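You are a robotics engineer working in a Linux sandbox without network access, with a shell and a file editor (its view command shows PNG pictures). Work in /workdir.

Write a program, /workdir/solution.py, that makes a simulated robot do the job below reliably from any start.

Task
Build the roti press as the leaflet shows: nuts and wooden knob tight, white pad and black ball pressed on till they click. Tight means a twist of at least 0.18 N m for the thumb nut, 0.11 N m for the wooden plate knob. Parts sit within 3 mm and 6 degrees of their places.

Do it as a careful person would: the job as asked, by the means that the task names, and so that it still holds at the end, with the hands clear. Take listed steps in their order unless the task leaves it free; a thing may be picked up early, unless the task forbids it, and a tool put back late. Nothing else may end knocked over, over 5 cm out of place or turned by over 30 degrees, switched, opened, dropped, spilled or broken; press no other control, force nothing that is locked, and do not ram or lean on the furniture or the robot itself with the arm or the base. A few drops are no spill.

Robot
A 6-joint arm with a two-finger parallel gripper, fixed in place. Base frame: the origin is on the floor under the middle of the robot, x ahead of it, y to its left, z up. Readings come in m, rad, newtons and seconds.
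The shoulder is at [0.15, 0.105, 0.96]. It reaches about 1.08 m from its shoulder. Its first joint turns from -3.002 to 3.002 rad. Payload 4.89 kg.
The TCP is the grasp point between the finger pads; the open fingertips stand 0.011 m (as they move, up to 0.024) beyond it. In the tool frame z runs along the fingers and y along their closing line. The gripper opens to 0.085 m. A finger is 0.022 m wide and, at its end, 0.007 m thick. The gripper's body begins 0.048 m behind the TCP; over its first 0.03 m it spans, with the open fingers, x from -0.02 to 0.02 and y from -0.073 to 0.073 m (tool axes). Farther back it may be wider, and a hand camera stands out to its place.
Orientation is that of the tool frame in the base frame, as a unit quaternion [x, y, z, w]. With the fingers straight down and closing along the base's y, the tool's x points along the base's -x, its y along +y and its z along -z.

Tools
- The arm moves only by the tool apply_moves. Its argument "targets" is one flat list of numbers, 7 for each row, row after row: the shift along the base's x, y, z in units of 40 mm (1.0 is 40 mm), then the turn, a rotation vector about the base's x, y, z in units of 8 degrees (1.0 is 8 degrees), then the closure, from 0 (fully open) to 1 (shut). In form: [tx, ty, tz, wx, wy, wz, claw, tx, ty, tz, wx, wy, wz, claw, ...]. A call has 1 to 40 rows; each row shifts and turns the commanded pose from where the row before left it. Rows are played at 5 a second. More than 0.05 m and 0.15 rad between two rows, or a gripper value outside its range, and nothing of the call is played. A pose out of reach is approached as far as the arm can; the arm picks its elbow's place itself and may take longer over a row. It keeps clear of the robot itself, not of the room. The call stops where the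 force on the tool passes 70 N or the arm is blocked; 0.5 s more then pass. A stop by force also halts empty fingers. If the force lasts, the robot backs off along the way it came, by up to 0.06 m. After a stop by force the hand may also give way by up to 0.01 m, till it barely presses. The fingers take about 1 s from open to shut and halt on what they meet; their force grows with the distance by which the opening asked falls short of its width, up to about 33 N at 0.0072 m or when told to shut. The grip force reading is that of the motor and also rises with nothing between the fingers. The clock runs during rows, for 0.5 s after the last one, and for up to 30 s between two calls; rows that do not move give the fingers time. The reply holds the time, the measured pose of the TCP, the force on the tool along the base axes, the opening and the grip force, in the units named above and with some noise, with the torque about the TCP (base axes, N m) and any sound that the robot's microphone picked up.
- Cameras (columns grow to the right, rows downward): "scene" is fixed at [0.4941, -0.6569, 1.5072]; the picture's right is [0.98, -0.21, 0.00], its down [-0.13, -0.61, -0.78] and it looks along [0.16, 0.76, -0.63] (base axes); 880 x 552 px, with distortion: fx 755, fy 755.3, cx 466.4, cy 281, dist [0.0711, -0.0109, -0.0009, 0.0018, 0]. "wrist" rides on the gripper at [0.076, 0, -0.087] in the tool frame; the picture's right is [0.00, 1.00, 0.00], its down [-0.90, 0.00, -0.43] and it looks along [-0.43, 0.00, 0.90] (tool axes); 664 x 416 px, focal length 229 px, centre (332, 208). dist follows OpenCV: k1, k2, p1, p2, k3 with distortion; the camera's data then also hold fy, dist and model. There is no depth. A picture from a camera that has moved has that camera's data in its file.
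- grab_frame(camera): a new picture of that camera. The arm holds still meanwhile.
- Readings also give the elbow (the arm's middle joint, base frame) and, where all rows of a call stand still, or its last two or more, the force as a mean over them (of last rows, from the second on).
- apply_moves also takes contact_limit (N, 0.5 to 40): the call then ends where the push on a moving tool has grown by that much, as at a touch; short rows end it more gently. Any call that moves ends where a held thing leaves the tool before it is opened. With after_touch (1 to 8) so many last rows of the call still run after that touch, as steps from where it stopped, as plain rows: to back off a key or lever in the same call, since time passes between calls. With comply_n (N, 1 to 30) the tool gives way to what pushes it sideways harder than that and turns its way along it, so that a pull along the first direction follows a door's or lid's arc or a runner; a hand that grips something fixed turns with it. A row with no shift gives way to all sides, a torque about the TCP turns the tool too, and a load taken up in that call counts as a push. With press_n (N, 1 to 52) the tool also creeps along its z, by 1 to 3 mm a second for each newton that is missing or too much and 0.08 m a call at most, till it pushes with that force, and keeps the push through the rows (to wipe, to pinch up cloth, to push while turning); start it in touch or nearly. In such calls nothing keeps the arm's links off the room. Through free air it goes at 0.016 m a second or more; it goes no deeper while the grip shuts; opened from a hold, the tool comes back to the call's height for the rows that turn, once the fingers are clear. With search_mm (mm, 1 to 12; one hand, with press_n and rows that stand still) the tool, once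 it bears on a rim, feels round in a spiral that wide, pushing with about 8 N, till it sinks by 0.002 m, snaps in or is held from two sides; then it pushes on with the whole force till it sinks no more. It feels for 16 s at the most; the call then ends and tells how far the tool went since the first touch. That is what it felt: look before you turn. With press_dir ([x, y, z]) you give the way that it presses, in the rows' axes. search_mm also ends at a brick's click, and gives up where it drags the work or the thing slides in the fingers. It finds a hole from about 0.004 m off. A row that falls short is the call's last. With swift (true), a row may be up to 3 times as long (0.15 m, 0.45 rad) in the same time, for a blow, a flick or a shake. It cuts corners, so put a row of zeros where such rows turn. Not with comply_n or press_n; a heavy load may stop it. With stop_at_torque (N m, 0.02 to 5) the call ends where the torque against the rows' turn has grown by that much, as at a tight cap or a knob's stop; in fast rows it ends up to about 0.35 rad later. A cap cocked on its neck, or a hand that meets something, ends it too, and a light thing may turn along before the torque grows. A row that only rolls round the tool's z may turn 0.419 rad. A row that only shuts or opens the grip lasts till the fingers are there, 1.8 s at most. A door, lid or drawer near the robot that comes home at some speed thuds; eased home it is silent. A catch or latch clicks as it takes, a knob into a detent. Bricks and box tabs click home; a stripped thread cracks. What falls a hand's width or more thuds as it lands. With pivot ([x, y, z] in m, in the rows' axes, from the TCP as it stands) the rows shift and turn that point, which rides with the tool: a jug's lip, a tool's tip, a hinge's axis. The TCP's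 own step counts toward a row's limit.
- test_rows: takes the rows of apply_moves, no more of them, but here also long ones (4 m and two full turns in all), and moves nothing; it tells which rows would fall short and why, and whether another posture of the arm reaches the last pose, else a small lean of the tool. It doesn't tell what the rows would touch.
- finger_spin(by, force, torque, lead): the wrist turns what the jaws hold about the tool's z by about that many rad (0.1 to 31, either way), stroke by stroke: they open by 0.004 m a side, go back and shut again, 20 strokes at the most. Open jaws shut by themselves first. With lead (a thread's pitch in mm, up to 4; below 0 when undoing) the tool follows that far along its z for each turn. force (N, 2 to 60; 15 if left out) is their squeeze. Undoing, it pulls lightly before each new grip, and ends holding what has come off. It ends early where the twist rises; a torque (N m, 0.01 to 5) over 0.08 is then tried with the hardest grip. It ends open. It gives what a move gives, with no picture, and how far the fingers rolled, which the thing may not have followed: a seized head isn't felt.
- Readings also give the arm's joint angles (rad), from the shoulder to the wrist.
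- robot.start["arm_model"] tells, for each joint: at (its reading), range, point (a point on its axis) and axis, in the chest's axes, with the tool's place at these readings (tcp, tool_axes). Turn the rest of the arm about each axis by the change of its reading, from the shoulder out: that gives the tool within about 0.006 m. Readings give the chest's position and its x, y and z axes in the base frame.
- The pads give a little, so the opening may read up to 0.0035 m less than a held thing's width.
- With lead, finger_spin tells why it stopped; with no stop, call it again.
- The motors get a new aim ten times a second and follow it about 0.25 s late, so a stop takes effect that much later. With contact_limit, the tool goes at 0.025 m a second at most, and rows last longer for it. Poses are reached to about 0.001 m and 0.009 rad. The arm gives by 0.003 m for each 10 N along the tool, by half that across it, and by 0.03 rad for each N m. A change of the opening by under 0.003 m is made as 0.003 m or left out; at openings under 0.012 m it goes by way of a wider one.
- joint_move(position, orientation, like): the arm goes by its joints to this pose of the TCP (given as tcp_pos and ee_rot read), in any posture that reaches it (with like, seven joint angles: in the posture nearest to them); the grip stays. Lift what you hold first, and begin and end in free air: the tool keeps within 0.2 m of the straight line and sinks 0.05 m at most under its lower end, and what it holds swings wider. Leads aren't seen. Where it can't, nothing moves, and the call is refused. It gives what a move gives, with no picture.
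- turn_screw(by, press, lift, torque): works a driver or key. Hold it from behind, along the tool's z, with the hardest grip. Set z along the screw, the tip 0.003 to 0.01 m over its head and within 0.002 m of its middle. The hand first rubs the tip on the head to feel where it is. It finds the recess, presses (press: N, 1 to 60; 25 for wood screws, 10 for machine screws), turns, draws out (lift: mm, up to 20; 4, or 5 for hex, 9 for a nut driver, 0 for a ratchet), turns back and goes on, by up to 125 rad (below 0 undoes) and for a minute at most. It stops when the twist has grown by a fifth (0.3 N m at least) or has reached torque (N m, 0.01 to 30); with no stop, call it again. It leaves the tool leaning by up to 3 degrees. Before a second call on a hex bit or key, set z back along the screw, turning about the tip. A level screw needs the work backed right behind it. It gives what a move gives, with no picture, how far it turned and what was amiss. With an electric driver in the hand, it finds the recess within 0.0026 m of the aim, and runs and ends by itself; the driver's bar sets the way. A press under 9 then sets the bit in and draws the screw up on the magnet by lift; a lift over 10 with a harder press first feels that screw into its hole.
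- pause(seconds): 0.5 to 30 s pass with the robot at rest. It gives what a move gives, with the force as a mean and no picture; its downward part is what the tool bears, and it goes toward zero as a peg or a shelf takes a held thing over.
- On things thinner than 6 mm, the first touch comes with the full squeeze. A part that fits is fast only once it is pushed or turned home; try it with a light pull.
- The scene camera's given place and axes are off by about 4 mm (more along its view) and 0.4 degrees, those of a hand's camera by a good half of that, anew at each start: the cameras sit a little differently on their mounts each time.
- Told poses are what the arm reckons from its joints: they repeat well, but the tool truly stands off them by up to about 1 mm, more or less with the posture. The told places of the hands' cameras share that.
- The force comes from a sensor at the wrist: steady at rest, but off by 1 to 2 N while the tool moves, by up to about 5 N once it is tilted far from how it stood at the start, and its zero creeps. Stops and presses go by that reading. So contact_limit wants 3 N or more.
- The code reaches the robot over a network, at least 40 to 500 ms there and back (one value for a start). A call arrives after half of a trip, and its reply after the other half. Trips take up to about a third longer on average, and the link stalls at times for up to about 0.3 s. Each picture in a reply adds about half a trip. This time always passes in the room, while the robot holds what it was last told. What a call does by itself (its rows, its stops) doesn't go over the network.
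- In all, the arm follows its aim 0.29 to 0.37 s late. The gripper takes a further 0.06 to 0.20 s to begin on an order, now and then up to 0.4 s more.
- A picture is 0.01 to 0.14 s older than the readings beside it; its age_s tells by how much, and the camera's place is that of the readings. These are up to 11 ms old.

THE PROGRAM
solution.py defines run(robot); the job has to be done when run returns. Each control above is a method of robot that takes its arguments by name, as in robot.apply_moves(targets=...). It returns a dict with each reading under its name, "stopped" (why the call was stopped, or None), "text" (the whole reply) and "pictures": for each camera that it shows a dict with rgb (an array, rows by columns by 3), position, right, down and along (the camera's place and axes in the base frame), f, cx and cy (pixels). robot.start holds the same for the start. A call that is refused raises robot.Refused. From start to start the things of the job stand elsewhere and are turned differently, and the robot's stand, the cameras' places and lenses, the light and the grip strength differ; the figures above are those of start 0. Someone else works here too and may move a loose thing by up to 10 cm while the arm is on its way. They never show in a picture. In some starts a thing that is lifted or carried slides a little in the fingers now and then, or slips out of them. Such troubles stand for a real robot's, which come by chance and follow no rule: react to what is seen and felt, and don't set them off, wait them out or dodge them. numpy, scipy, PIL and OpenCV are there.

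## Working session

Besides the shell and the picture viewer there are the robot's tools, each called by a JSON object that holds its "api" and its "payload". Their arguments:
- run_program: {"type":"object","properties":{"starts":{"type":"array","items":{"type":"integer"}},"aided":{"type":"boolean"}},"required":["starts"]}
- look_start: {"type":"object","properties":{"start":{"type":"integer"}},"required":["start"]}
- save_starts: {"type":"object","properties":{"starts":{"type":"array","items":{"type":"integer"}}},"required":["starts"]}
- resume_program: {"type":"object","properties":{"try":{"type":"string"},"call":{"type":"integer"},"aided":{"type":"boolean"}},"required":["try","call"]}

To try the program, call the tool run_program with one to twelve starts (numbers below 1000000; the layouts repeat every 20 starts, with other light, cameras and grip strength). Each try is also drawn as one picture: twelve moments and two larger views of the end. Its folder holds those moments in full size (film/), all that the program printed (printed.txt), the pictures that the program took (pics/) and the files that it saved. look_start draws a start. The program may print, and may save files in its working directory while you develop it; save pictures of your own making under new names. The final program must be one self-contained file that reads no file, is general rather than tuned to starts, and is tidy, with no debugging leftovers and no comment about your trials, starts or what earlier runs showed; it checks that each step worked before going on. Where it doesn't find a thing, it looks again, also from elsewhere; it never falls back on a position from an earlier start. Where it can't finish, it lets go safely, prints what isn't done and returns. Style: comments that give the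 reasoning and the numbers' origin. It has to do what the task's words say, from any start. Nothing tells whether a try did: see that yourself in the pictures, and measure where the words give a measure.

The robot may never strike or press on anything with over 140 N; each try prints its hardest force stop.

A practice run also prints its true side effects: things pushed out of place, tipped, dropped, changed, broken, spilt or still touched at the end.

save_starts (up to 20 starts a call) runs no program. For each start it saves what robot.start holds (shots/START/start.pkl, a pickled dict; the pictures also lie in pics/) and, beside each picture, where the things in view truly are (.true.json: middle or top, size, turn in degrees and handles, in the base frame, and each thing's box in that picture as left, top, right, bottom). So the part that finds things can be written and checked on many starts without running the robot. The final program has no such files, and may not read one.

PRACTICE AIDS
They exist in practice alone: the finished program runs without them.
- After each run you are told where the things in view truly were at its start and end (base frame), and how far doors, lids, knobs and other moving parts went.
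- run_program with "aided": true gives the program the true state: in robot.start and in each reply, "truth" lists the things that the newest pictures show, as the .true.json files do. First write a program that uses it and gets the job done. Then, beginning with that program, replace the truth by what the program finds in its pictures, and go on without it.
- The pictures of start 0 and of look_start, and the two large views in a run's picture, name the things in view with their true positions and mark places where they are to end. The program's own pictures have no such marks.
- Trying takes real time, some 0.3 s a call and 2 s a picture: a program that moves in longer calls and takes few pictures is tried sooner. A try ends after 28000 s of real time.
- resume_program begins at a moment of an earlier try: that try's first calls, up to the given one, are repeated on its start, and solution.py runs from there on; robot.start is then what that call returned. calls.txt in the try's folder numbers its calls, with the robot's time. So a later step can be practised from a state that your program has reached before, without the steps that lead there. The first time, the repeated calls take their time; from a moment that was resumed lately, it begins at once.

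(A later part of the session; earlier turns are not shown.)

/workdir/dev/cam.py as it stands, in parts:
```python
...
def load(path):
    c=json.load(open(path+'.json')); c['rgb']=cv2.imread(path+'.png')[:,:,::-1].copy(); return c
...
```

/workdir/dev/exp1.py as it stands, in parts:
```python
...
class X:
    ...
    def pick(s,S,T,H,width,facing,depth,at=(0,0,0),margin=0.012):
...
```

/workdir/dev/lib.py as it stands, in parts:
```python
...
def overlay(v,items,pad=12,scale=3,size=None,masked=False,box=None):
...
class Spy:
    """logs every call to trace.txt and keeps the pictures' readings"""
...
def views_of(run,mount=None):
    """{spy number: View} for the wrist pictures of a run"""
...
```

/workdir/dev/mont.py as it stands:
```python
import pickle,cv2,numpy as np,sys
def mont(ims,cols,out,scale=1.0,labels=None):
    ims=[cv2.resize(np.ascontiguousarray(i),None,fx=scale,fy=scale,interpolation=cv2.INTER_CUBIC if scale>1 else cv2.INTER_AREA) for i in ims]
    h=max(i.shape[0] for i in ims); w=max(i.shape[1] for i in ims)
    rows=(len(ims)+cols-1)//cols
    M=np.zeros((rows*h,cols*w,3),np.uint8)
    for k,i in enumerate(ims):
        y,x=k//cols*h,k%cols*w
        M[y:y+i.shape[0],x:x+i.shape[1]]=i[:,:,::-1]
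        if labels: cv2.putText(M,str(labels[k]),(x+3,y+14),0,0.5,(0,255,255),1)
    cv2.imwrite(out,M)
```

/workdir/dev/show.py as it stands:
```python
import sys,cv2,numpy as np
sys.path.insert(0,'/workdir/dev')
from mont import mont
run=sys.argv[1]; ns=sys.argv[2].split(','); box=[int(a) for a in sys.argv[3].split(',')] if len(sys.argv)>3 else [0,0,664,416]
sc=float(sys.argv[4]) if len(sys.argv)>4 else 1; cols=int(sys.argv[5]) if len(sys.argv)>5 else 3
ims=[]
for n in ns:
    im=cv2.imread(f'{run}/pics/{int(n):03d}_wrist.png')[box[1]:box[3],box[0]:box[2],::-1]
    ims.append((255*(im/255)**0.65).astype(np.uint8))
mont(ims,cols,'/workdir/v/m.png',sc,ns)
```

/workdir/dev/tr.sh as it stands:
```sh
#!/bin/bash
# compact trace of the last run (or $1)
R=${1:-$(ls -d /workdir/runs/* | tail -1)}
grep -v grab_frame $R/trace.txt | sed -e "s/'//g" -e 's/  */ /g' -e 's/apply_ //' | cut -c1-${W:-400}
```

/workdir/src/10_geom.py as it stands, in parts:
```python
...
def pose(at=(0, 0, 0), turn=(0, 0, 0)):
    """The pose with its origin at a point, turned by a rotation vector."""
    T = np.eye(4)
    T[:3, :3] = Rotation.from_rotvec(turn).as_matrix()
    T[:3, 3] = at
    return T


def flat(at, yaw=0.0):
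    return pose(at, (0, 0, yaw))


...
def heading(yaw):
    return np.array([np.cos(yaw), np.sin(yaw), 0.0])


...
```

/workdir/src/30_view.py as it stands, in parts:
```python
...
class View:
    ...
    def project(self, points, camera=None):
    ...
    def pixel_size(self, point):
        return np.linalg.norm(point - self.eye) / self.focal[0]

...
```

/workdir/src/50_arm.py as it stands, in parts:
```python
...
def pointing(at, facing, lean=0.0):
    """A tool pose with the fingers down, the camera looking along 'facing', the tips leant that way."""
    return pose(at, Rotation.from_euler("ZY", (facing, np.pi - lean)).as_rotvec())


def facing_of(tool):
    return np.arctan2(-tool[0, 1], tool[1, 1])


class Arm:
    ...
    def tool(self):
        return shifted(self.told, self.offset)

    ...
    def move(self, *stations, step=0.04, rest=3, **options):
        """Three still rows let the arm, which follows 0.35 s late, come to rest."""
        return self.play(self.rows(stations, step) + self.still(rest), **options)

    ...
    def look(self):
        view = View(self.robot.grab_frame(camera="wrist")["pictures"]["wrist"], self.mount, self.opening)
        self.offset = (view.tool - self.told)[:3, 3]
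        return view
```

View /workdir/v/m.png

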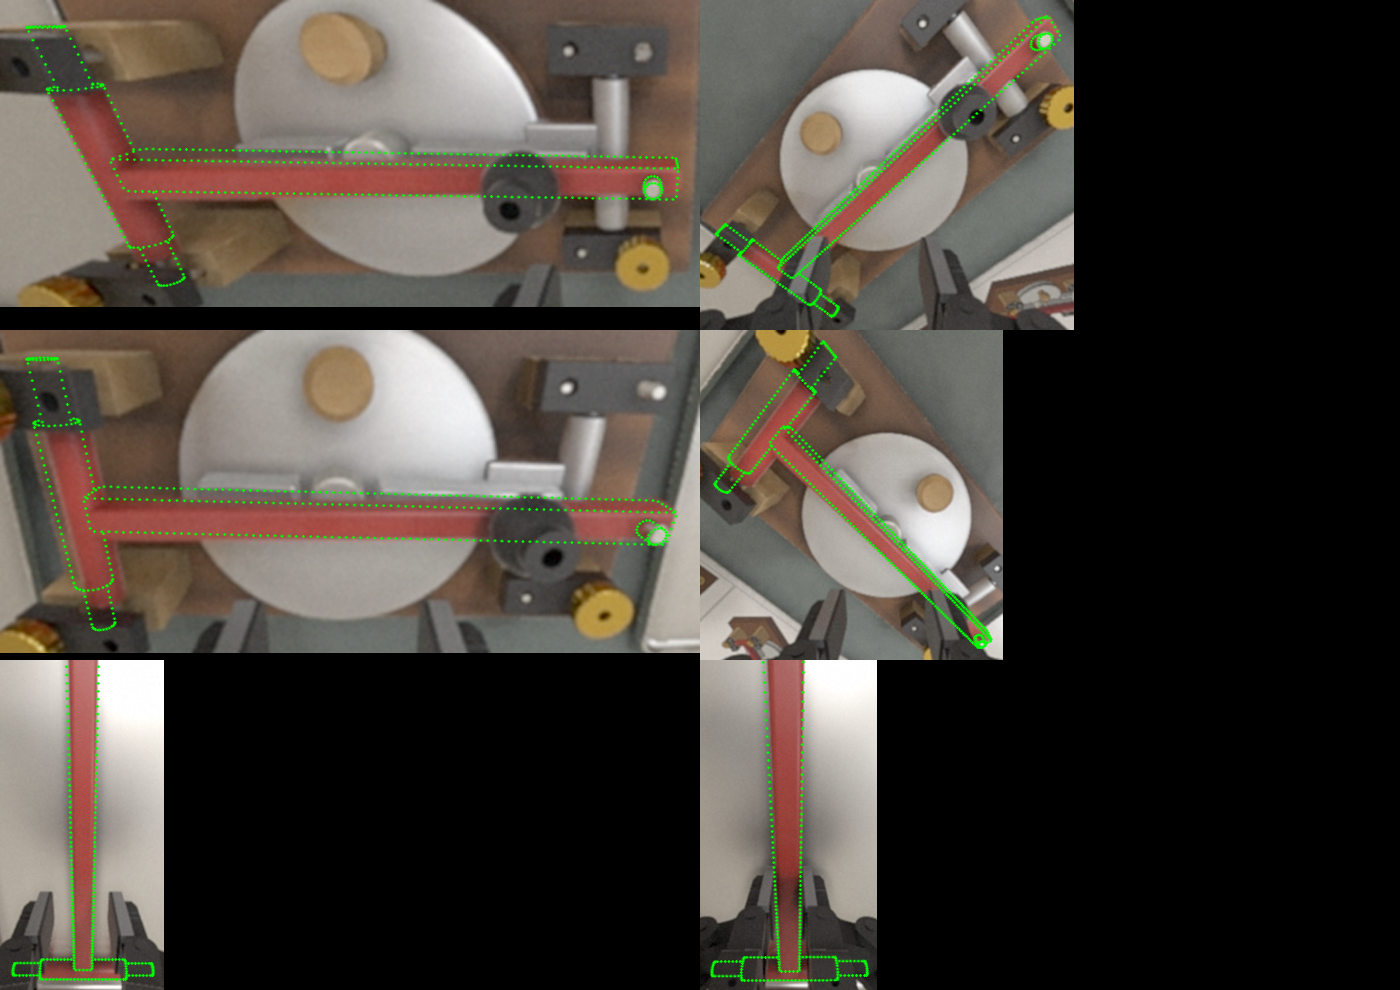

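```bash
cd /workdir; W=200 bash dev/tr.sh | sed -n '/^#101/,/^#141/p' | grep -v 'd: 2:'; python dev/show.py runs/007_start4 283,288,292,301 0,0,664,416 1.05 2
```

```text
#101 {d: 21:[-228.18 295.62 -77.95]/[ 0.15 -0.78 93.8 ]/c0.66} t703 [299. 506. 809.3] F [0.68 0.22 0.11] M [0.06 0. 0.01] w30.4/0
 part [288.5 495.6 744.0 | 49.4 t0.0] 0.8983083861112288
#103 {d: 4:[ 4.61 7.09 -12.76]/[ 0.05 -0.1 -0.1 ]/c0.66} t705 [303.6 513.2 796.4] F [0.33 0.05 0.29] M [0.04 0.02 0.01] w30.4/0
#104 {contact_limit: 8, d: 1:[ 0.01 -0.11 -24.86]/[ 0.05 -0.1 -0.1 ]/c0.66} t706 [303.5 513.4 771.7] F [0.4 0.2 0.7] M [-0.03 0.03 0.02] w30.4/0
#105 {d: 1:[0. 0. 0.]/[0. 0. 0.]/c1.00} t708 [303.5 513.4 771.7] F [0.51 0.02 0.83] M [ 0.03 -0.01 0.04] w14.1/36
#106 {d: 3:[0. 0. 0.]/[0. 0. 0.]/c1.00} t709 [303.6 513.4 771.7] F [ 0.39 -0.2 0.69] M [-0.01 0.06 0.08] w14.1/35
 gripped [288.4 496.2 744.0 | 49.4 t0.0] 0.8289216599971269
 hold [21.73 0.18 27.55]
#108 {d: 4:[ 0. 0. 30.]/[0. 0. 0.]/c1.00} t711 [303.7 513.6 801.5] F [ 0.12 -0.29 -2.18] M [0.06 0.02 0. ] w14.1/36
#109 {d: 19:[ 193.77 -204.75 94.42]/[ -0.05 -0.19 -93.29]/c1.00} t716 [496.2 308.9 895.9] F [ 0.73 -0.08 -1.67] M [0. 0.02 0.01] w14.1/36
 hold [21.67 0.1 26.48] [0.03 0.68 0.09] 0.7980523161193976
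 hold [21.75 0.13 27.55]
 base [480.8 324.9 740.1 | -44.1 t0.0] 0.5771531703843694
#111 {d: 4:[ 0.6 1.8 -26.99]/[ 0.24 -0.03 -0.26]/c1.00} t718 [497.3 310.3 868.9] F [ 0.58 0.27 -1.82] M [ 0.01 -0.01 0.02] w14.1/36
 off seat [-0.6 -0.8 27.99] [ 0.34 -0.08 0.05]
#116 {contact_limit: 6, d: 1:[ 0.6 0.8 -30.99]/[-0.34 0.08 -0.05]/c1.00} t724 [497.7 310.5 842.9] F [ 0. -0.2 1.7] M [-0.18 -0.18 0. ] w14.1/36 stopped in row 1: the force on the tool changed by as mu
 off seat [ 0.9 -0.2 1.99] [-0.54 -0.71 0. ]
#117 {d: 1:[0. 0. 0.]/[0. 0. 0.]/c0.71} t726 [497.3 311. 842.7] F [ 0.25 -0.02 0.75] M [ 0.02 0.01 -0.01] w25.6/0
#118 {d: 5:[ 0. 0. 60.]/[0. 0. 0.]/c0.71} t728 [497.3 311.4 902.6] F [ 0.03 -0.13 -0.1 ] M [-0.01 0.03 -0.03] w25.6/0
 placed [-2.0 0.6 73.6 | -0.0 t0.8] 0.7267080745341615
#120 {d: 29:[ 117.84 -165.82 -95.5 ]/[ -0.18 0.41 164.2 ]/c0.67} t734 [614.8 145.1 807.3] F [0.77 0.1 0.22] M [0.03 0.05 0.03] w28.3/0
 part [614.3 143.9 744.0 | 120.1 t0.0] 0.8507443093092659
#122 {d: 4:[ 0.07 -0.55 -5.45]/[-0.06 -0.1 0.13]/c0.67} t736 [614.9 144.6 802. ] F [0.36 0.02 0.33] M [-0.01 -0.02 0.01] w28.3/0
#123 {contact_limit: 8, d: 1:[ -0.03 -0.05 -25.15]/[-0.06 -0.1 0.13]/c0.67} t738 [615.1 144.6 777. ] F [0.6 0.1 0.3] M [-0.01 0.05 0.01] w28.3/0
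#124 {d: 1:[0. 0. 0.]/[0. 0. 0.]/c1.00} t739 [615. 144.6 777. ] F [0.4 0.04 0.52] M [0.01 0.03 0.01] w19.9/36
#125 {d: 3:[0. 0. 0.]/[0. 0. 0.]/c1.00} t741 [615. 144.6 777. ] F [0.37 0.07 0.53] M [-0.01 0.01 0.02] w19.9/35
 gripped [614.1 143.8 744.0 | 120.2 t0.0] 0.7553723368706369
 hold [-0.45 0.09 32.64]
#127 {d: 4:[ 0. 0. 30.]/[0. 0. 0.]/c1.00} t742 [615. 144.6 806.5] F [ 0.14 0.09 -0.29] M [ 0. 0.01 -0.03] w19.9/36
#128 {d: 12:[-19.44 140.49 100.64]/[ 0.04 -0.07 15.67]/c1.00} t746 [595.4 284.9 907.4] F [0.44 0.21 0.05] M [0.01 0.03 0.01] w19.9/36
 hold [-0.25 0.14 32.27] [0.04 0.83 0.02] 0.9185517271988436
 hold [-0.6 0.13 32.64]
 base [481.2 324.6 740.3 | -44.1 t0.0] 0.6719373332794536
#130 {d: 4:[ 0.61 -0.3 -27.19]/[-0.15 -0.38 -0.39]/c1.00} t747 [595.1 284.7 880. ] F [ 0.55 -0.1 0.41] M [ 0.02 -0.02 0. ] w19.9/36
 off seat [-0.11 -0. 25.89] [-0.3 0.19 0.28]
#135 {contact_limit: 6, d: 1:[ 0.11 0. -28.89]/[ 0.3 -0.19 -0.28]/c1.00} t754 [595.8 284.9 863.9] F [0.2 0.3 1.1] M [0.01 0.08 0.01] w19.9/36 stopped in row 1: the force on the tool changed by as much
 off seat [-0.21 0.3 9.69] [ 0. -0.3 -0.12]
#136 {press_n: 10, search_mm: 3, d: 5:[0. 0. 0.]/[0. 0. 0.]/c1.00} t761 [594. 283.8 863.9] F [-0.86 -0.66 7.71] M [0. 0.07 0.02] w19.9/36 the tool went since the first touch: [-0.0017, -0.001, 0.0002]
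 off seat [-2.01 -0.8 9.69] [ 0.55 -0.77 0.13]
#137 {press_n: 10, search_mm: 3, d: 5:[0. 0. 0.]/[0. 0. 0.]/c1.00} t778 [595.5 283.9 863.3] F [ 0.25 -0.25 7.33] M [ 0.02 0.08 -0.01] w19.9/36 the tool went since the first touch: [0.0012, 0.0005, -0.
 off seat [-0.51 -0.7 9.09] [ 0.72 -0.35 0.54]
#138 {d: 1:[0. 0. 0.]/[0. 0. 0.]/c0.65} t780 [595.5 284. 863.6] F [ 0.29 -0.02 0.18] M [0.02 0.02 0. ] w30.4/0
#139 {d: 5:[ 0. 0. 60.]/[0. 0. 0.]/c0.65} t782 [593.8 283.5 919.8] F [-0.13 -0.2 -0.2 ] M [ 0.01 0. -0.03] w30.4/0
 placed [109.8 51.0 81.1 | 179.8 t0.2] 0.5464772799211157
#141 {d: 32:[ -88.76 -145.7 -116.94]/[ 1.27 0.02 -185.07]/c0.67} t789 [505.3 137.2 802.9] F [ 0.89 0.15 -0.11] M [-0.01 0.08 0.02] w27.3/0
```

View /workdir/v/m.png

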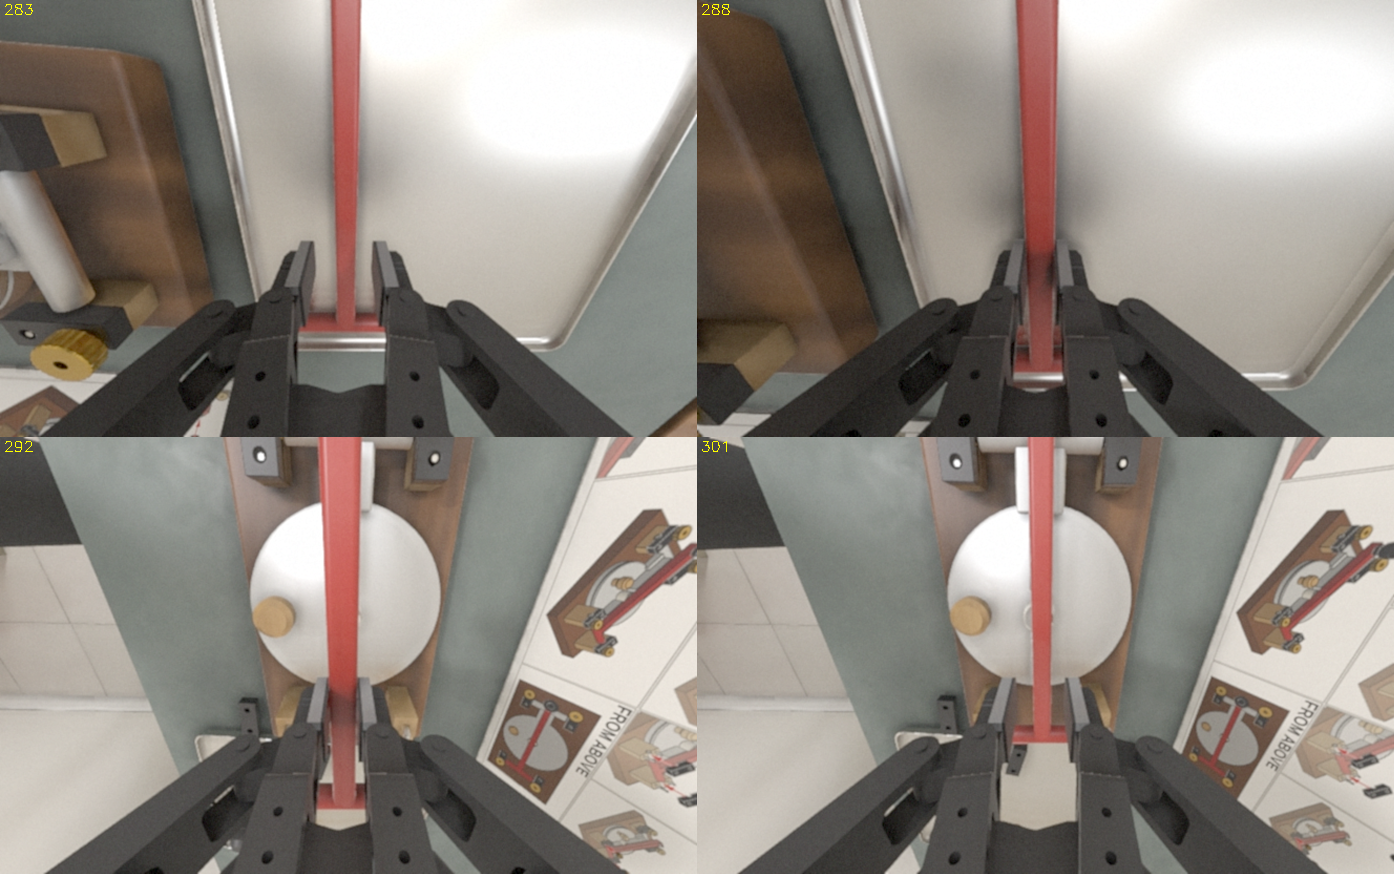

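```bash
cd /workdir; cat > solution.py <<'E'
exec(open('/workdir/dev/lib.py').read())
def run(robot):
    t0=time.time()
    r=Spy(robot); a=Arm(r)
    a.move(pointing(a.tool[:3,3]*[1,1,0]+[0,0,1.09],facing_of(a.tool)),rest=0)
    def ring(az,rad,lean): return pointing(Arm.FIRST_AXIS*[1,1,0]+rad*heading(az*DEG)+[0,0,1.07],az*DEG,lean*DEG)
    for az,rad,lean in ((0,.46,0),(28,.46,0),(56,.46,0),(84,.46,0),(75,.70,12),(50,.72,12),(25,.74,15),(0,.74,15)):
        a.move(ring(az,rad,lean)); a.look()
    r.grab_frame(camera='scene')
    print(time.strftime('%X',time.gmtime(t0)),time.strftime('%X',time.gmtime()),a.reply['t'])
E
```

```text
(no output)
```

{"api": "run_program", "payload": {"starts": [0,1,2,3,5,6], "aided": true}}

```text
start 0: the program ran to its end; ended at 25 s after 18 calls; force stops 0; side effects: none; picture: runs/008_start0/film.png
truly, at the start (base frame, m): roti press base middle [0.597, 0.222, 0.792], turned 161.0 degrees; upper press plate middle [0.31, 0.46, 0.757], turned -136.0 degrees; press lever middle [0.416, 0.423, 0.757], turned 44.0 degrees; low bearing block middle [0.822, 0.105, 0.754], turned -48.0 degrees; bearing cap middle [0.734, 0.017, 0.75], turned -42.0 degrees; low bearing block middle [0.921, -0.008, 0.754], turned -171.0 degrees; bearing cap middle [0.789, -0.038, 0.75], turned -44.0 degrees; tall bearing block middle [1.0, 0.199, 0.764], turned -90.0 degrees; bearing cap middle [0.77, 0.083, 0.75], turned -29.0 degrees; tall bearing block middle [0.943, 0.044, 0.768], turned 136.0 degrees; bearing cap middle [0.833, 0.006, 0.75], turned -48.0 degrees; thumb nut middle [0.844, -0.093, 0.751], turned 135.0 degrees; thumb nut middle [0.888, -0.05, 0.751], turned 135.0 degrees; thumb nut middle [1.092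, 0.104, 0.747], turned -165.0 degrees; thumb nut middle [0.984, 0.007, 0.751], turned 49.0 degrees; pressure pad middle [0.69, -0.027, 0.754], turned 135.0 degrees
truly, at the end (base frame, m): roti press base middle [0.597, 0.222, 0.792], turned 161.0 degrees; upper press plate middle [0.31, 0.46, 0.757], turned -136.0 degrees; press lever middle [0.416, 0.423, 0.757], turned 44.0 degrees; low bearing block middle [0.822, 0.105, 0.754], turned -48.0 degrees; bearing cap middle [0.734, 0.017, 0.75], turned -42.0 degrees; low bearing block middle [0.921, -0.008, 0.754], turned -171.0 degrees; bearing cap middle [0.789, -0.038, 0.75], turned -44.0 degrees; tall bearing block middle [1.0, 0.199, 0.764], turned -90.0 degrees; bearing cap middle [0.77, 0.083, 0.75], turned -29.0 degrees; tall bearing block middle [0.943, 0.044, 0.768], turned 136.0 degrees; bearing cap middle [0.833, 0.006, 0.75], turned -48.0 degrees; thumb nut middle [0.844, -0.093, 0.751], turned 135.0 degrees; thumb nut middle [0.888, -0.05, 0.751], turned 135.0 degrees; thumb nut middle [1.092, 0.104, 0.747], turned -165.0 degrees; thumb nut middle [0.984, 0.007, 0.751], turned 49.0 degrees; pressure pad middle [0.69, -0.027, 0.754], turned 135.0 degrees
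19:56:40 19:57:06 24.5

start 1: the program ran to its end; ended at 25 s after 18 calls; force stops 0; side effects: none; picture: runs/008_start1/film.png
truly, at the start (base frame, m): roti press base middle [0.496, 0.226, 0.792], turned 35.0 degrees; upper press plate middle [0.205, 0.445, 0.757], turned -147.0 degrees; press lever middle [0.301, 0.389, 0.757], turned 33.0 degrees; low bearing block middle [0.701, 0.076, 0.754], turned -35.0 degrees; bearing cap middle [0.665, 0.001, 0.75], turned 35.0 degrees; low bearing block middle [0.924, 0.232, 0.75], turned -134.0 degrees; bearing cap middle [0.683, -0.074, 0.75], turned -44.0 degrees; tall bearing block middle [0.872, 0.104, 0.764], turned 50.0 degrees; bearing cap middle [0.515, 0.013, 0.746], turned 114.0 degrees; tall bearing block middle [0.813, 0.041, 0.768], turned -118.0 degrees; bearing cap middle [0.727, -0.03, 0.75], turned -48.0 degrees; thumb nut middle [0.738, -0.129, 0.751], turned 135.0 degrees; thumb nut middle [0.782, -0.085, 0.751], turned 135.0 degrees; thumb nut middle [0.843, -0.051, 0.751], turned -127.0 degrees; thumb nut middle [0.744, 0.027, 0.751], turned -86.0 degrees; pressure pad middle [0.584, -0.062, 0.754], turned 135.0 degrees
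truly, at the end (base frame, m): roti press base middle [0.496, 0.226, 0.792], turned 35.0 degrees; upper press plate middle [0.205, 0.445, 0.757], turned -147.0 degrees; press lever middle [0.301, 0.389, 0.757], turned 33.0 degrees; low bearing block middle [0.701, 0.076, 0.754], turned -35.0 degrees; bearing cap middle [0.665, 0.001, 0.75], turned 35.0 degrees; low bearing block middle [0.924, 0.232, 0.75], turned -134.0 degrees; bearing cap middle [0.683, -0.074, 0.75], turned -44.0 degrees; tall bearing block middle [0.872, 0.104, 0.764], turned 50.0 degrees; bearing cap middle [0.515, 0.013, 0.746], turned 114.0 degrees; tall bearing block middle [0.813, 0.041, 0.768], turned -118.0 degrees; bearing cap middle [0.727, -0.03, 0.75], turned -48.0 degrees; thumb nut middle [0.738, -0.129, 0.751], turned 135.0 degrees; thumb nut middle [0.782, -0.085, 0.751], turned 135.0 degrees; thumb nut middle [0.843, -0.051, 0.751], turned -127.0 degrees; thumb nut middle [0.744, 0.027, 0.751], turned -86.0 degrees; pressure pad middle [0.584, -0.062, 0.754], turned 135.0 degrees
19:56:13 19:56:43 24.6

start 2: the program ran to its end; ended at 23 s after 18 calls; force stops 0; side effects: none; picture: runs/008_start2/film.png
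truly, at the start (base frame, m): roti press base middle [0.51, 0.147, 0.792], turned 60.0 degrees; upper press plate middle [0.266, 0.373, 0.757], turned -138.0 degrees; press lever middle [0.37, 0.333, 0.757], turned 42.0 degrees; low bearing block middle [0.74, 0.035, 0.754], turned 27.0 degrees; bearing cap middle [0.689, -0.017, 0.75], turned 30.0 degrees; low bearing block middle [0.806, -0.021, 0.754], turned -46.0 degrees; bearing cap middle [0.718, -0.109, 0.75], turned -44.0 degrees; tall bearing block middle [0.916, 0.108, 0.764], turned -113.0 degrees; bearing cap middle [0.588, -0.013, 0.746], turned 134.0 degrees; tall bearing block middle [0.873, 0.006, 0.768], turned -141.0 degrees; bearing cap middle [0.762, -0.065, 0.75], turned -48.0 degrees; thumb nut middle [0.774, -0.164, 0.751], turned 135.0 degrees; thumb nut middle [0.817, -0.12, 0.751], turned 135.0 degrees; thumb nut middle [0.914, -0.057, 0.751], turned 131.0 degrees; thumb nut middle [0.97, 0.013, 0.747], turned -90.0 degrees; pressure pad middle [0.619, -0.098, 0.754], turned 135.0 degrees
truly, at the end (base frame, m): roti press base middle [0.51, 0.147, 0.792], turned 60.0 degrees; upper press plate middle [0.266, 0.373, 0.757], turned -138.0 degrees; press lever middle [0.37, 0.333, 0.757], turned 42.0 degrees; low bearing block middle [0.74, 0.035, 0.754], turned 27.0 degrees; bearing cap middle [0.689, -0.017, 0.75], turned 30.0 degrees; low bearing block middle [0.806, -0.021, 0.754], turned -46.0 degrees; bearing cap middle [0.718, -0.109, 0.75], turned -44.0 degrees; tall bearing block middle [0.916, 0.108, 0.764], turned -113.0 degrees; bearing cap middle [0.588, -0.013, 0.746], turned 134.0 degrees; tall bearing block middle [0.873, 0.006, 0.768], turned -141.0 degrees; bearing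 cap middle [0.762, -0.065, 0.75], turned -48.0 degrees; thumb nut middle [0.774, -0.164, 0.751], turned 135.0 degrees; thumb nut middle [0.817, -0.12, 0.751], turned 135.0 degrees; thumb nut middle [0.914, -0.057, 0.751], turned 131.0 degrees; thumb nut middle [0.97, 0.013, 0.747], turned -90.0 degrees; pressure pad middle [0.619, -0.098, 0.754], turned 135.0 degrees
19:56:13 19:56:43 23.0

start 3: the program ran to its end; ended at 27 s after 18 calls; force stops 0; side effects: none; picture: runs/008_start3/film.png
truly, at the start (base frame, m): roti press base middle [0.643, 0.332, 0.792], turned -38.0 degrees; upper press plate middle [0.311, 0.561, 0.757], turned -145.0 degrees; press lever middle [0.41, 0.508, 0.757], turned 35.0 degrees; low bearing block middle [0.822, 0.175, 0.754], turned -48.0 degrees; bearing cap middle [0.588, 0.191, 0.746], turned 108.0 degrees; low bearing block middle [0.87, 0.112, 0.754], turned 166.0 degrees; bearing cap middle [0.789, 0.033, 0.75], turned -44.0 degrees; tall bearing block middle [0.866, 0.219, 0.768], turned -44.0 degrees; bearing cap middle [0.742, 0.124, 0.75], turned -46.0 degrees; tall bearing block middle [0.966, 0.237, 0.764], turned 165.0 degrees; bearing cap middle [0.833, 0.076, 0.75], turned -48.0 degrees; thumb nut middle [0.844, -0.023, 0.751], turned 135.0 degrees; thumb nut middle [0.888, 0.021, 0.751], turned 135.0 degrees; thumb nut middle [0.974, 0.08, 0.751], turned -118.0 degrees; thumb nut middle [0.995, 0.124, 0.751], turned 143.0 degrees; pressure pad middle [0.69, 0.044, 0.754], turned 135.0 degrees
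truly, at the end (base frame, m): roti press base middle [0.643, 0.332, 0.792], turned -38.0 degrees; upper press plate middle [0.311, 0.561, 0.757], turned -145.0 degrees; press lever middle [0.41, 0.508, 0.757], turned 35.0 degrees; low bearing block middle [0.822, 0.175, 0.754], turned -48.0 degrees; bearing cap middle [0.588, 0.191, 0.746], turned 108.0 degrees; low bearing block middle [0.87, 0.112, 0.754], turned 166.0 degrees; bearing cap middle [0.789, 0.033, 0.75], turned -44.0 degrees; tall bearing block middle [0.866, 0.219, 0.768], turned -44.0 degrees; bearing cap middle [0.742, 0.124, 0.75], turned -46.0 degrees; tall bearing block middle [0.966, 0.237, 0.764], turned 165.0 degrees; bearing cap middle [0.833, 0.076, 0.75], turned -48.0 degrees; thumb nut middle [0.844, -0.023, 0.751], turned 135.0 degrees; thumb nut middle [0.888, 0.021, 0.751], turned 135.0 degrees; thumb nut middle [0.974, 0.08, 0.751], turned -118.0 degrees; thumb nut middle [0.995, 0.124, 0.751], turned 143.0 degrees; pressure pad middle [0.69, 0.044, 0.754], turned 135.0 degrees
19:56:12 19:56:44 26.1

start 5: the program ran to its end; ended at 33 s after 18 calls; force stops 0; side effects: none; picture: runs/008_start5/film.png
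truly, at the start (base frame, m): roti press base middle [0.644, 0.25, 0.792], turned 51.0 degrees; upper press plate middle [0.372, 0.49, 0.757], turned -136.0 degrees; press lever middle [0.477, 0.452, 0.757], turned 44.0 degrees; low bearing block middle [1.083, 0.287, 0.75], turned -80.0 degrees; bearing cap middle [0.8, 0.073, 0.75], turned 7.0 degrees; low bearing block middle [0.927, 0.065, 0.754], turned 56.0 degrees; bearing cap middle [0.817, -0.001, 0.75], turned -47.0 degrees; tall bearing block middle [0.908, 0.194, 0.768], turned -35.0 degrees; bearing cap middle [0.688, 0.083, 0.751], turned 132.0 degrees; tall bearing block middle [0.994, 0.224, 0.764], turned 129.0 degrees; bearing cap middle [0.863, 0.041, 0.75], turned -51.0 degrees; thumb nut middle [0.869, -0.059, 0.751], turned 132.0 degrees; thumb nut middle [0.915, -0.017, 0.751], turned 132.0 degrees; thumb nut middle [0.961, 0.025, 0.751], turned 132.0 degrees; thumb nut middle [1.007, 0.066, 0.751], turned 132.0 degrees; pressure pad middle [0.718, 0.015, 0.754], turned 132.0 degrees
truly, at the end (base frame, m): roti press base middle [0.644, 0.25, 0.792], turned 51.0 degrees; upper press plate middle [0.372, 0.49, 0.757], turned -136.0 degrees; press lever middle [0.477, 0.452, 0.757], turned 44.0 degrees; low bearing block middle [1.083, 0.287, 0.75], turned -80.0 degrees; bearing cap middle [0.8, 0.073, 0.75], turned 7.0 degrees; low bearing block middle [0.927, 0.065, 0.754], turned 56.0 degrees; bearing cap middle [0.817, -0.001, 0.75], turned -47.0 degrees; tall bearing block middle [0.908, 0.194, 0.768], turned -35.0 degrees; bearing cap middle [0.688, 0.083, 0.751], turned 132.0 degrees; tall bearing block middle [0.994, 0.224, 0.764], turned 129.0 degrees; bearing cap middle [0.863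, 0.041, 0.75], turned -51.0 degrees; thumb nut middle [0.869, -0.059, 0.751], turned 132.0 degrees; thumb nut middle [0.915, -0.017, 0.751], turned 132.0 degrees; thumb nut middle [0.961, 0.025, 0.751], turned 132.0 degrees; thumb nut middle [1.007, 0.066, 0.751], turned 132.0 degrees; pressure pad middle [0.718, 0.015, 0.754], turned 132.0 degrees
19:56:38 19:57:09 31.3

start 6: the program ran to its end; ended at 24 s after 18 calls; force stops 0; side effects: none; picture: runs/008_start6/film.png
truly, at the start (base frame, m): roti press base middle [0.529, 0.209, 0.792], turned -40.0 degrees; upper press plate middle [0.242, 0.464, 0.757], turned -132.0 degrees; press lever middle [0.35, 0.435, 0.757], turned 48.0 degrees; low bearing block middle [0.751, 0.105, 0.754], turned -48.0 degrees; bearing cap middle [0.677, 0.019, 0.75], turned 64.0 degrees; low bearing block middle [0.806, 0.049, 0.754], turned -46.0 degrees; bearing cap middle [0.718, -0.038, 0.75], turned -44.0 degrees; tall bearing block middle [0.87, 0.08, 0.768], turned -19.0 degrees; bearing cap middle [0.707, 0.061, 0.75], turned -46.0 degrees; tall bearing block middle [0.954, 0.168, 0.764], turned 23.0 degrees; bearing cap middle [0.762, 0.006, 0.75], turned -48.0 degrees; thumb nut middle [0.774, -0.093, 0.751], turned 135.0 degrees; thumb nut middle [0.817, -0.05, 0.751], turned 135.0 degrees; thumb nut middle [1.021, 0.197, 0.747], turned -97.0 degrees; thumb nut middle [0.908, -0.001, 0.751], turned -179.0 degrees; pressure pad middle [0.619, -0.027, 0.754], turned 135.0 degrees
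truly, at the end (base frame, m): roti press base middle [0.529, 0.209, 0.792], turned -40.0 degrees; upper press plate middle [0.242, 0.464, 0.757], turned -132.0 degrees; press lever middle [0.35, 0.435, 0.757], turned 48.0 degrees; low bearing block middle [0.751, 0.105, 0.754], turned -48.0 degrees; bearing cap middle [0.677, 0.019, 0.75], turned 64.0 degrees; low bearing block middle [0.806, 0.049, 0.754], turned -46.0 degrees; bearing cap middle [0.718, -0.038, 0.75], turned -44.0 degrees; tall bearing block middle [0.87, 0.08, 0.768], turned -19.0 degrees; bearing cap middle [0.707, 0.061, 0.75], turned -46.0 degrees; tall bearing block middle [0.954, 0.168, 0.764], turned 23.0 degrees; bearing cap middle [0.762, 0.006, 0.75], turned -48.0 degrees; thumb nut middle [0.774, -0.093, 0.751], turned 135.0 degrees; thumb nut middle [0.817, -0.05, 0.751], turned 135.0 degrees; thumb nut middle [1.021, 0.197, 0.747], turned -97.0 degrees; thumb nut middle [0.908, -0.001, 0.751], turned -179.0 degrees; pressure pad middle [0.619, -0.027, 0.754], turned 135.0 degrees
19:56:11 19:56:40 23.8
```

```bash
cd /workdir; ls -l --time-style=full-iso runs/*/trace.txt runs/*/solution.py | tail -14 | awk '{print $7,$9}'
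```

```text
19:11:22.515877913 runs/007_start4/solution.py
19:49:06.669239699 runs/007_start4/trace.txt
19:56:39.159764327 runs/008_start0/solution.py
19:57:06.485218151 runs/008_start0/trace.txt
19:56:12.092773889 runs/008_start1/solution.py
19:56:43.965219163 runs/008_start1/trace.txt
19:56:12.186014861 runs/008_start2/solution.py
19:56:43.083957661 runs/008_start2/trace.txt
19:56:11.451132173 runs/008_start3/solution.py
19:56:44.809219125 runs/008_start3/trace.txt
19:56:37.299071456 runs/008_start5/solution.py
19:57:09.225218028 runs/008_start5/trace.txt
19:56:10.030025304 runs/008_start6/solution.py
19:56:40.317219327 runs/008_start6/trace.txt
```

```bash
cd /workdir; ls runs/008_start0/pics | grep png | tr '\n' ' '; cat > /tmp/a.py <<'E'
exec(open('/workdir/dev/lib.py').read())
V=views_of('runs/008_start5')
mont([V[k].rgb.astype(np.uint8) for k in V if V[k].opening],3,'v/m.png',0.75)
E
python /tmp/a.py; bash dev/tr.sh runs/008_start5 | cut -c1-200
```

```text
000_scene.png 000_wrist.png 003_wrist.png 006_wrist.png 008_wrist.png 011_wrist.png 013_wrist.png 016_wrist.png 018_wrist.png 021_wrist.png 022_scene.png #1 {d: 1:[ 0. 0. -8.4]/[ 0. -0. 0.]/c0.00} t1 [ 331.1 374.3 1089.7] F [0. 0.1 0.7] M [-0.01 -0.01 0.01] w85.3/0
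#2 {d: 14:[ 188.9 -374.3 -19.7]/[ 0. -0. -0.11]/c0.00} t5 [ 520. 0.4 1070.3] F [ 0.24 -0.36 0.06] M [-0.05 0.02 0.02] w85.3/0
#4 {d: 9:[-53.1 215.54 -0.4 ]/[ 0. -0. 27.89]/c0.00} t8 [ 467.4 215.6 1069.9] F [0.05 0.38 0.51] M [0.01 0. 0. ] w85.3/0
#6 {d: 9:[-149.07 165.24 0.14]/[ 0.15 0.22 28.46]/c0.00} t12 [ 318.5 380.9 1069.8] F [-0.47 0.49 0.41] M [0.04 0. 0.02] w85.3/0
#8 {d: 9:[-209.71 76.44 0.3 ]/[-0.1 -0.41 27.95]/c0.00} t16 [ 108.5 456.8 1069.4] F [-0.26 -0.16 0.13] M [0.08 0.07 0.01] w85.3/0
#10 {d: 10:[133.5 219.29 0.65]/[11.96 -1.94 -9.23]/c0.00} t19 [ 242.4 675.6 1070.8] F [0.24 0.37 0.47] M [ 0.02 -0.02 -0.01] w85.3/0
#12 {d: 11:[ 281.24 -124.19 -0.69]/[ -0.17 -0.08 -24.72]/c0.00} t23 [ 523.5 552.1 1069.1] F [0.74 0.28 0.07] M [-0.1 0.06 0.02] w85.3/0
#14 {d: 11:[ 208.09 -239.34 0.75]/[ 1.86 -2.15 -25.32]/c0.00} t27 [ 732.3 312.8 1070.2] F [ 1.04 -0.08 0.09] M [-0.06 0.1 0.04] w85.3/0
#16 {d: 12:[ 68.47 -312.71 -0.29]/[ 0.12 -0.42 -24.79]/c0.00} t31 [ 799.9 0.7 1070.2] F [ 0.45 -0.04 0.06] M [-0.1 0.07 0.01] w85.3/0
```

View /workdir/v/m.png

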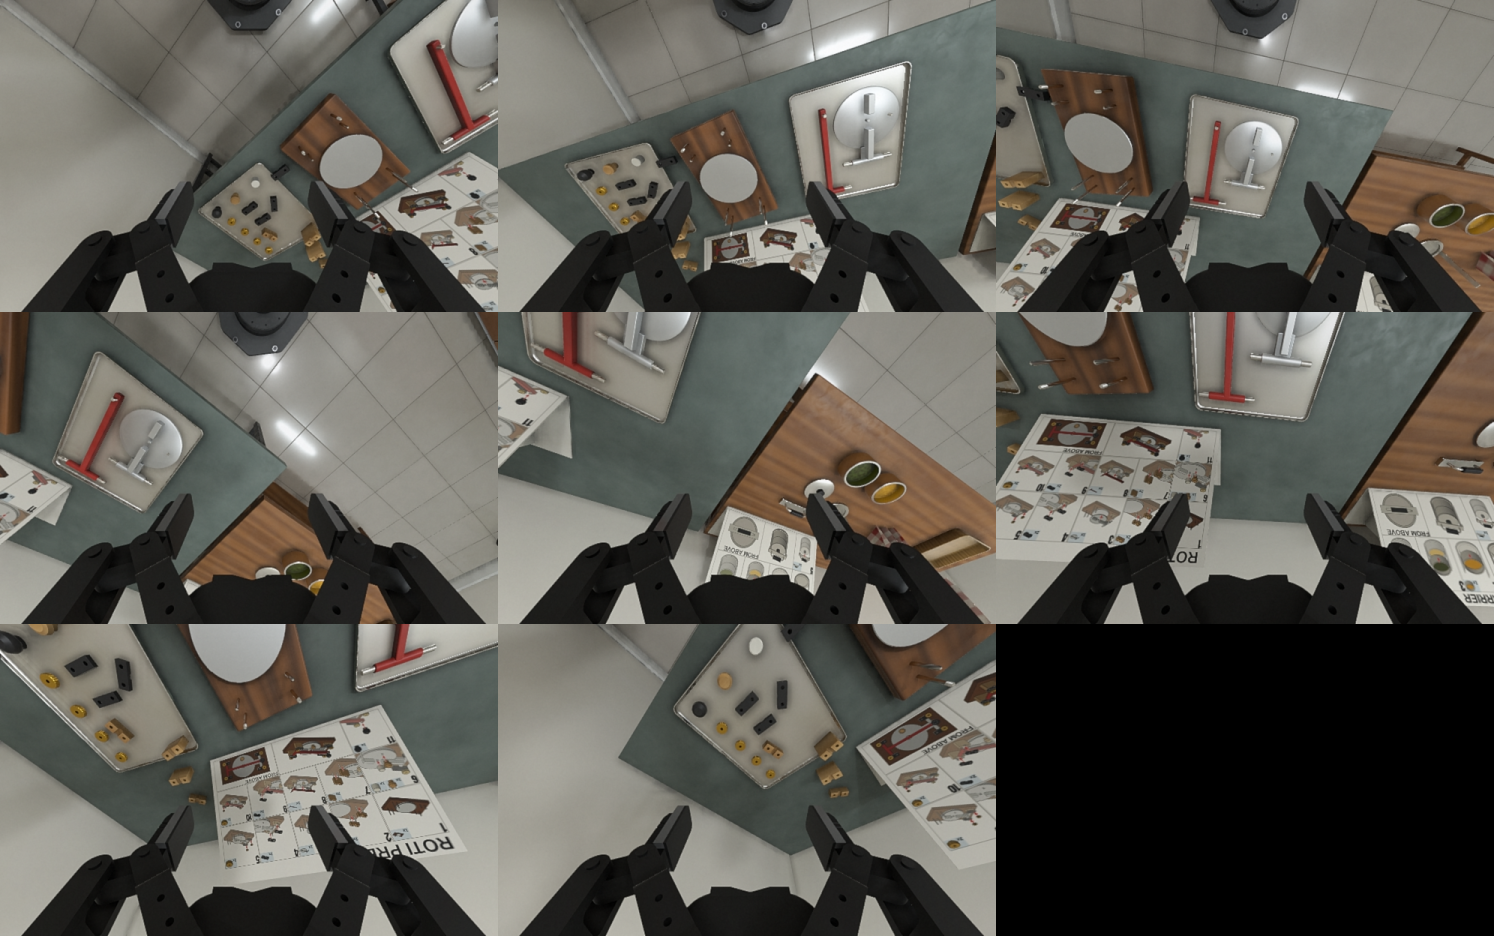

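```bash
cd /workdir; cat > /tmp/a.py <<'E'
exec(open('/workdir/dev/lib.py').read())
for s in range(20):
    for t in json.load(open(f'shots/{s}/pics/000_scene.true.json'))['things']:
        if t['tilt']>0 or t['foot_top_z'][0] not in (0.74,0.744): print(s,t['name'],t['centre'],t['yaw'],t['tilt'],t['foot_top_z'])
ims=[]
for s in (0,1,2,3,5,6):
    V=views_of(f'runs/008_start{s}'); vs=[V[k] for k in V]; vs=[v for v in vs if v.opening]
    xs,ys=np.meshgrid(np.arange(0.0,1.25,0.0025),np.arange(0.85,-0.3,-0.0025)); P=np.dstack([xs,ys,xs*0+0.755])
    acc=0;W=1e-9
    for v in vs:
        px=v.project(P).astype(np.float32); ok=v.pick(v.clear,px)&((P-v.eye)@v.pose[:3,2]>0.05)
        w=ok/np.linalg.norm(P-v.eye,axis=-1)**12
        acc=acc+cv2.remap(v.rgb,px,None,cv2.INTER_LINEAR)*w[...,None]; W=W+w
    ims.append((acc/W[...,None]).astype(np.uint8))
mont(ims,3,'v/m.png')
E
python /tmp/a.py
```

```text
5 bearing cap [0.688, 0.083, 0.751] 132.0 0 [0.745, 0.758]
```

View /workdir/v/m.png

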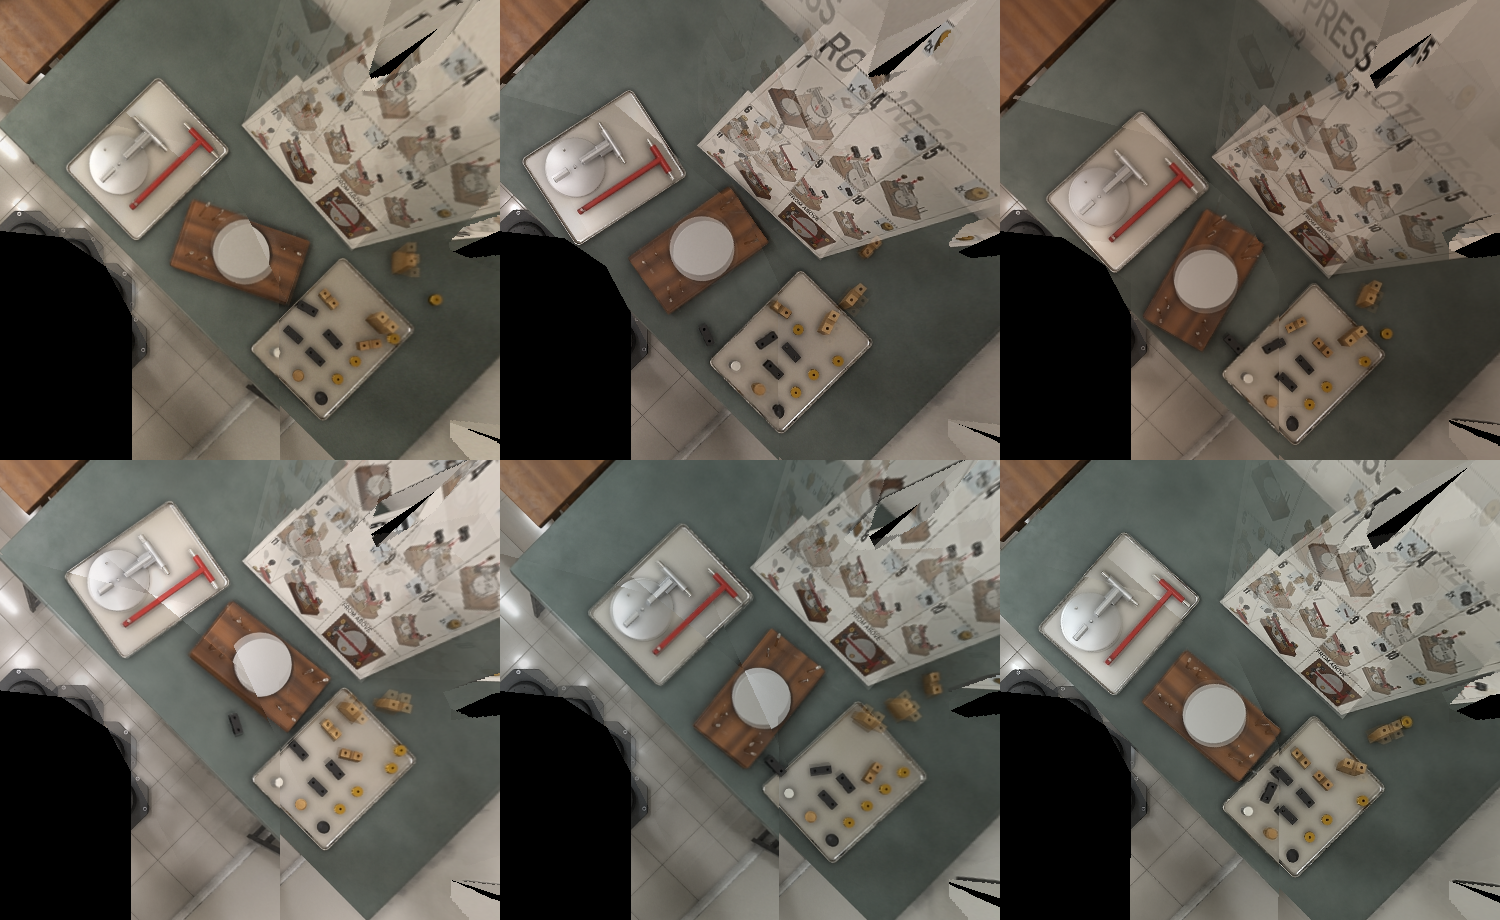

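```bash
cd /workdir; cat > /tmp/a.py <<'E'
exec(open('/workdir/dev/lib.py').read())
ims=[]
for s,at,yaw in ((5,(0.688,0.083,0.745),132),(2,(0.588,-0.013,0.740),134),(0,(0.984,0.007,0.744),0)):
    V=views_of(f'runs/008_start{s}'); vs=[V[k] for k in V]
    T=flat(at,yaw*DEG); vs=[v for v in vs if v.pick(v.clear,v.project(T[:3,3]))]; vs.sort(key=lambda v:v.pixel_size(T[:3,3]))
    for v in vs[:4]:
        c=v.project(T[:3,3]).astype(int); ims.append(overlay(v,[],box=(max(c[0]-30,0),max(c[1]-30,0),c[0]+30,c[1]+30),size=(330,330)))
mont(ims,4,'v/m.png')
E
python /tmp/a.py
```

```text
(no output)
```

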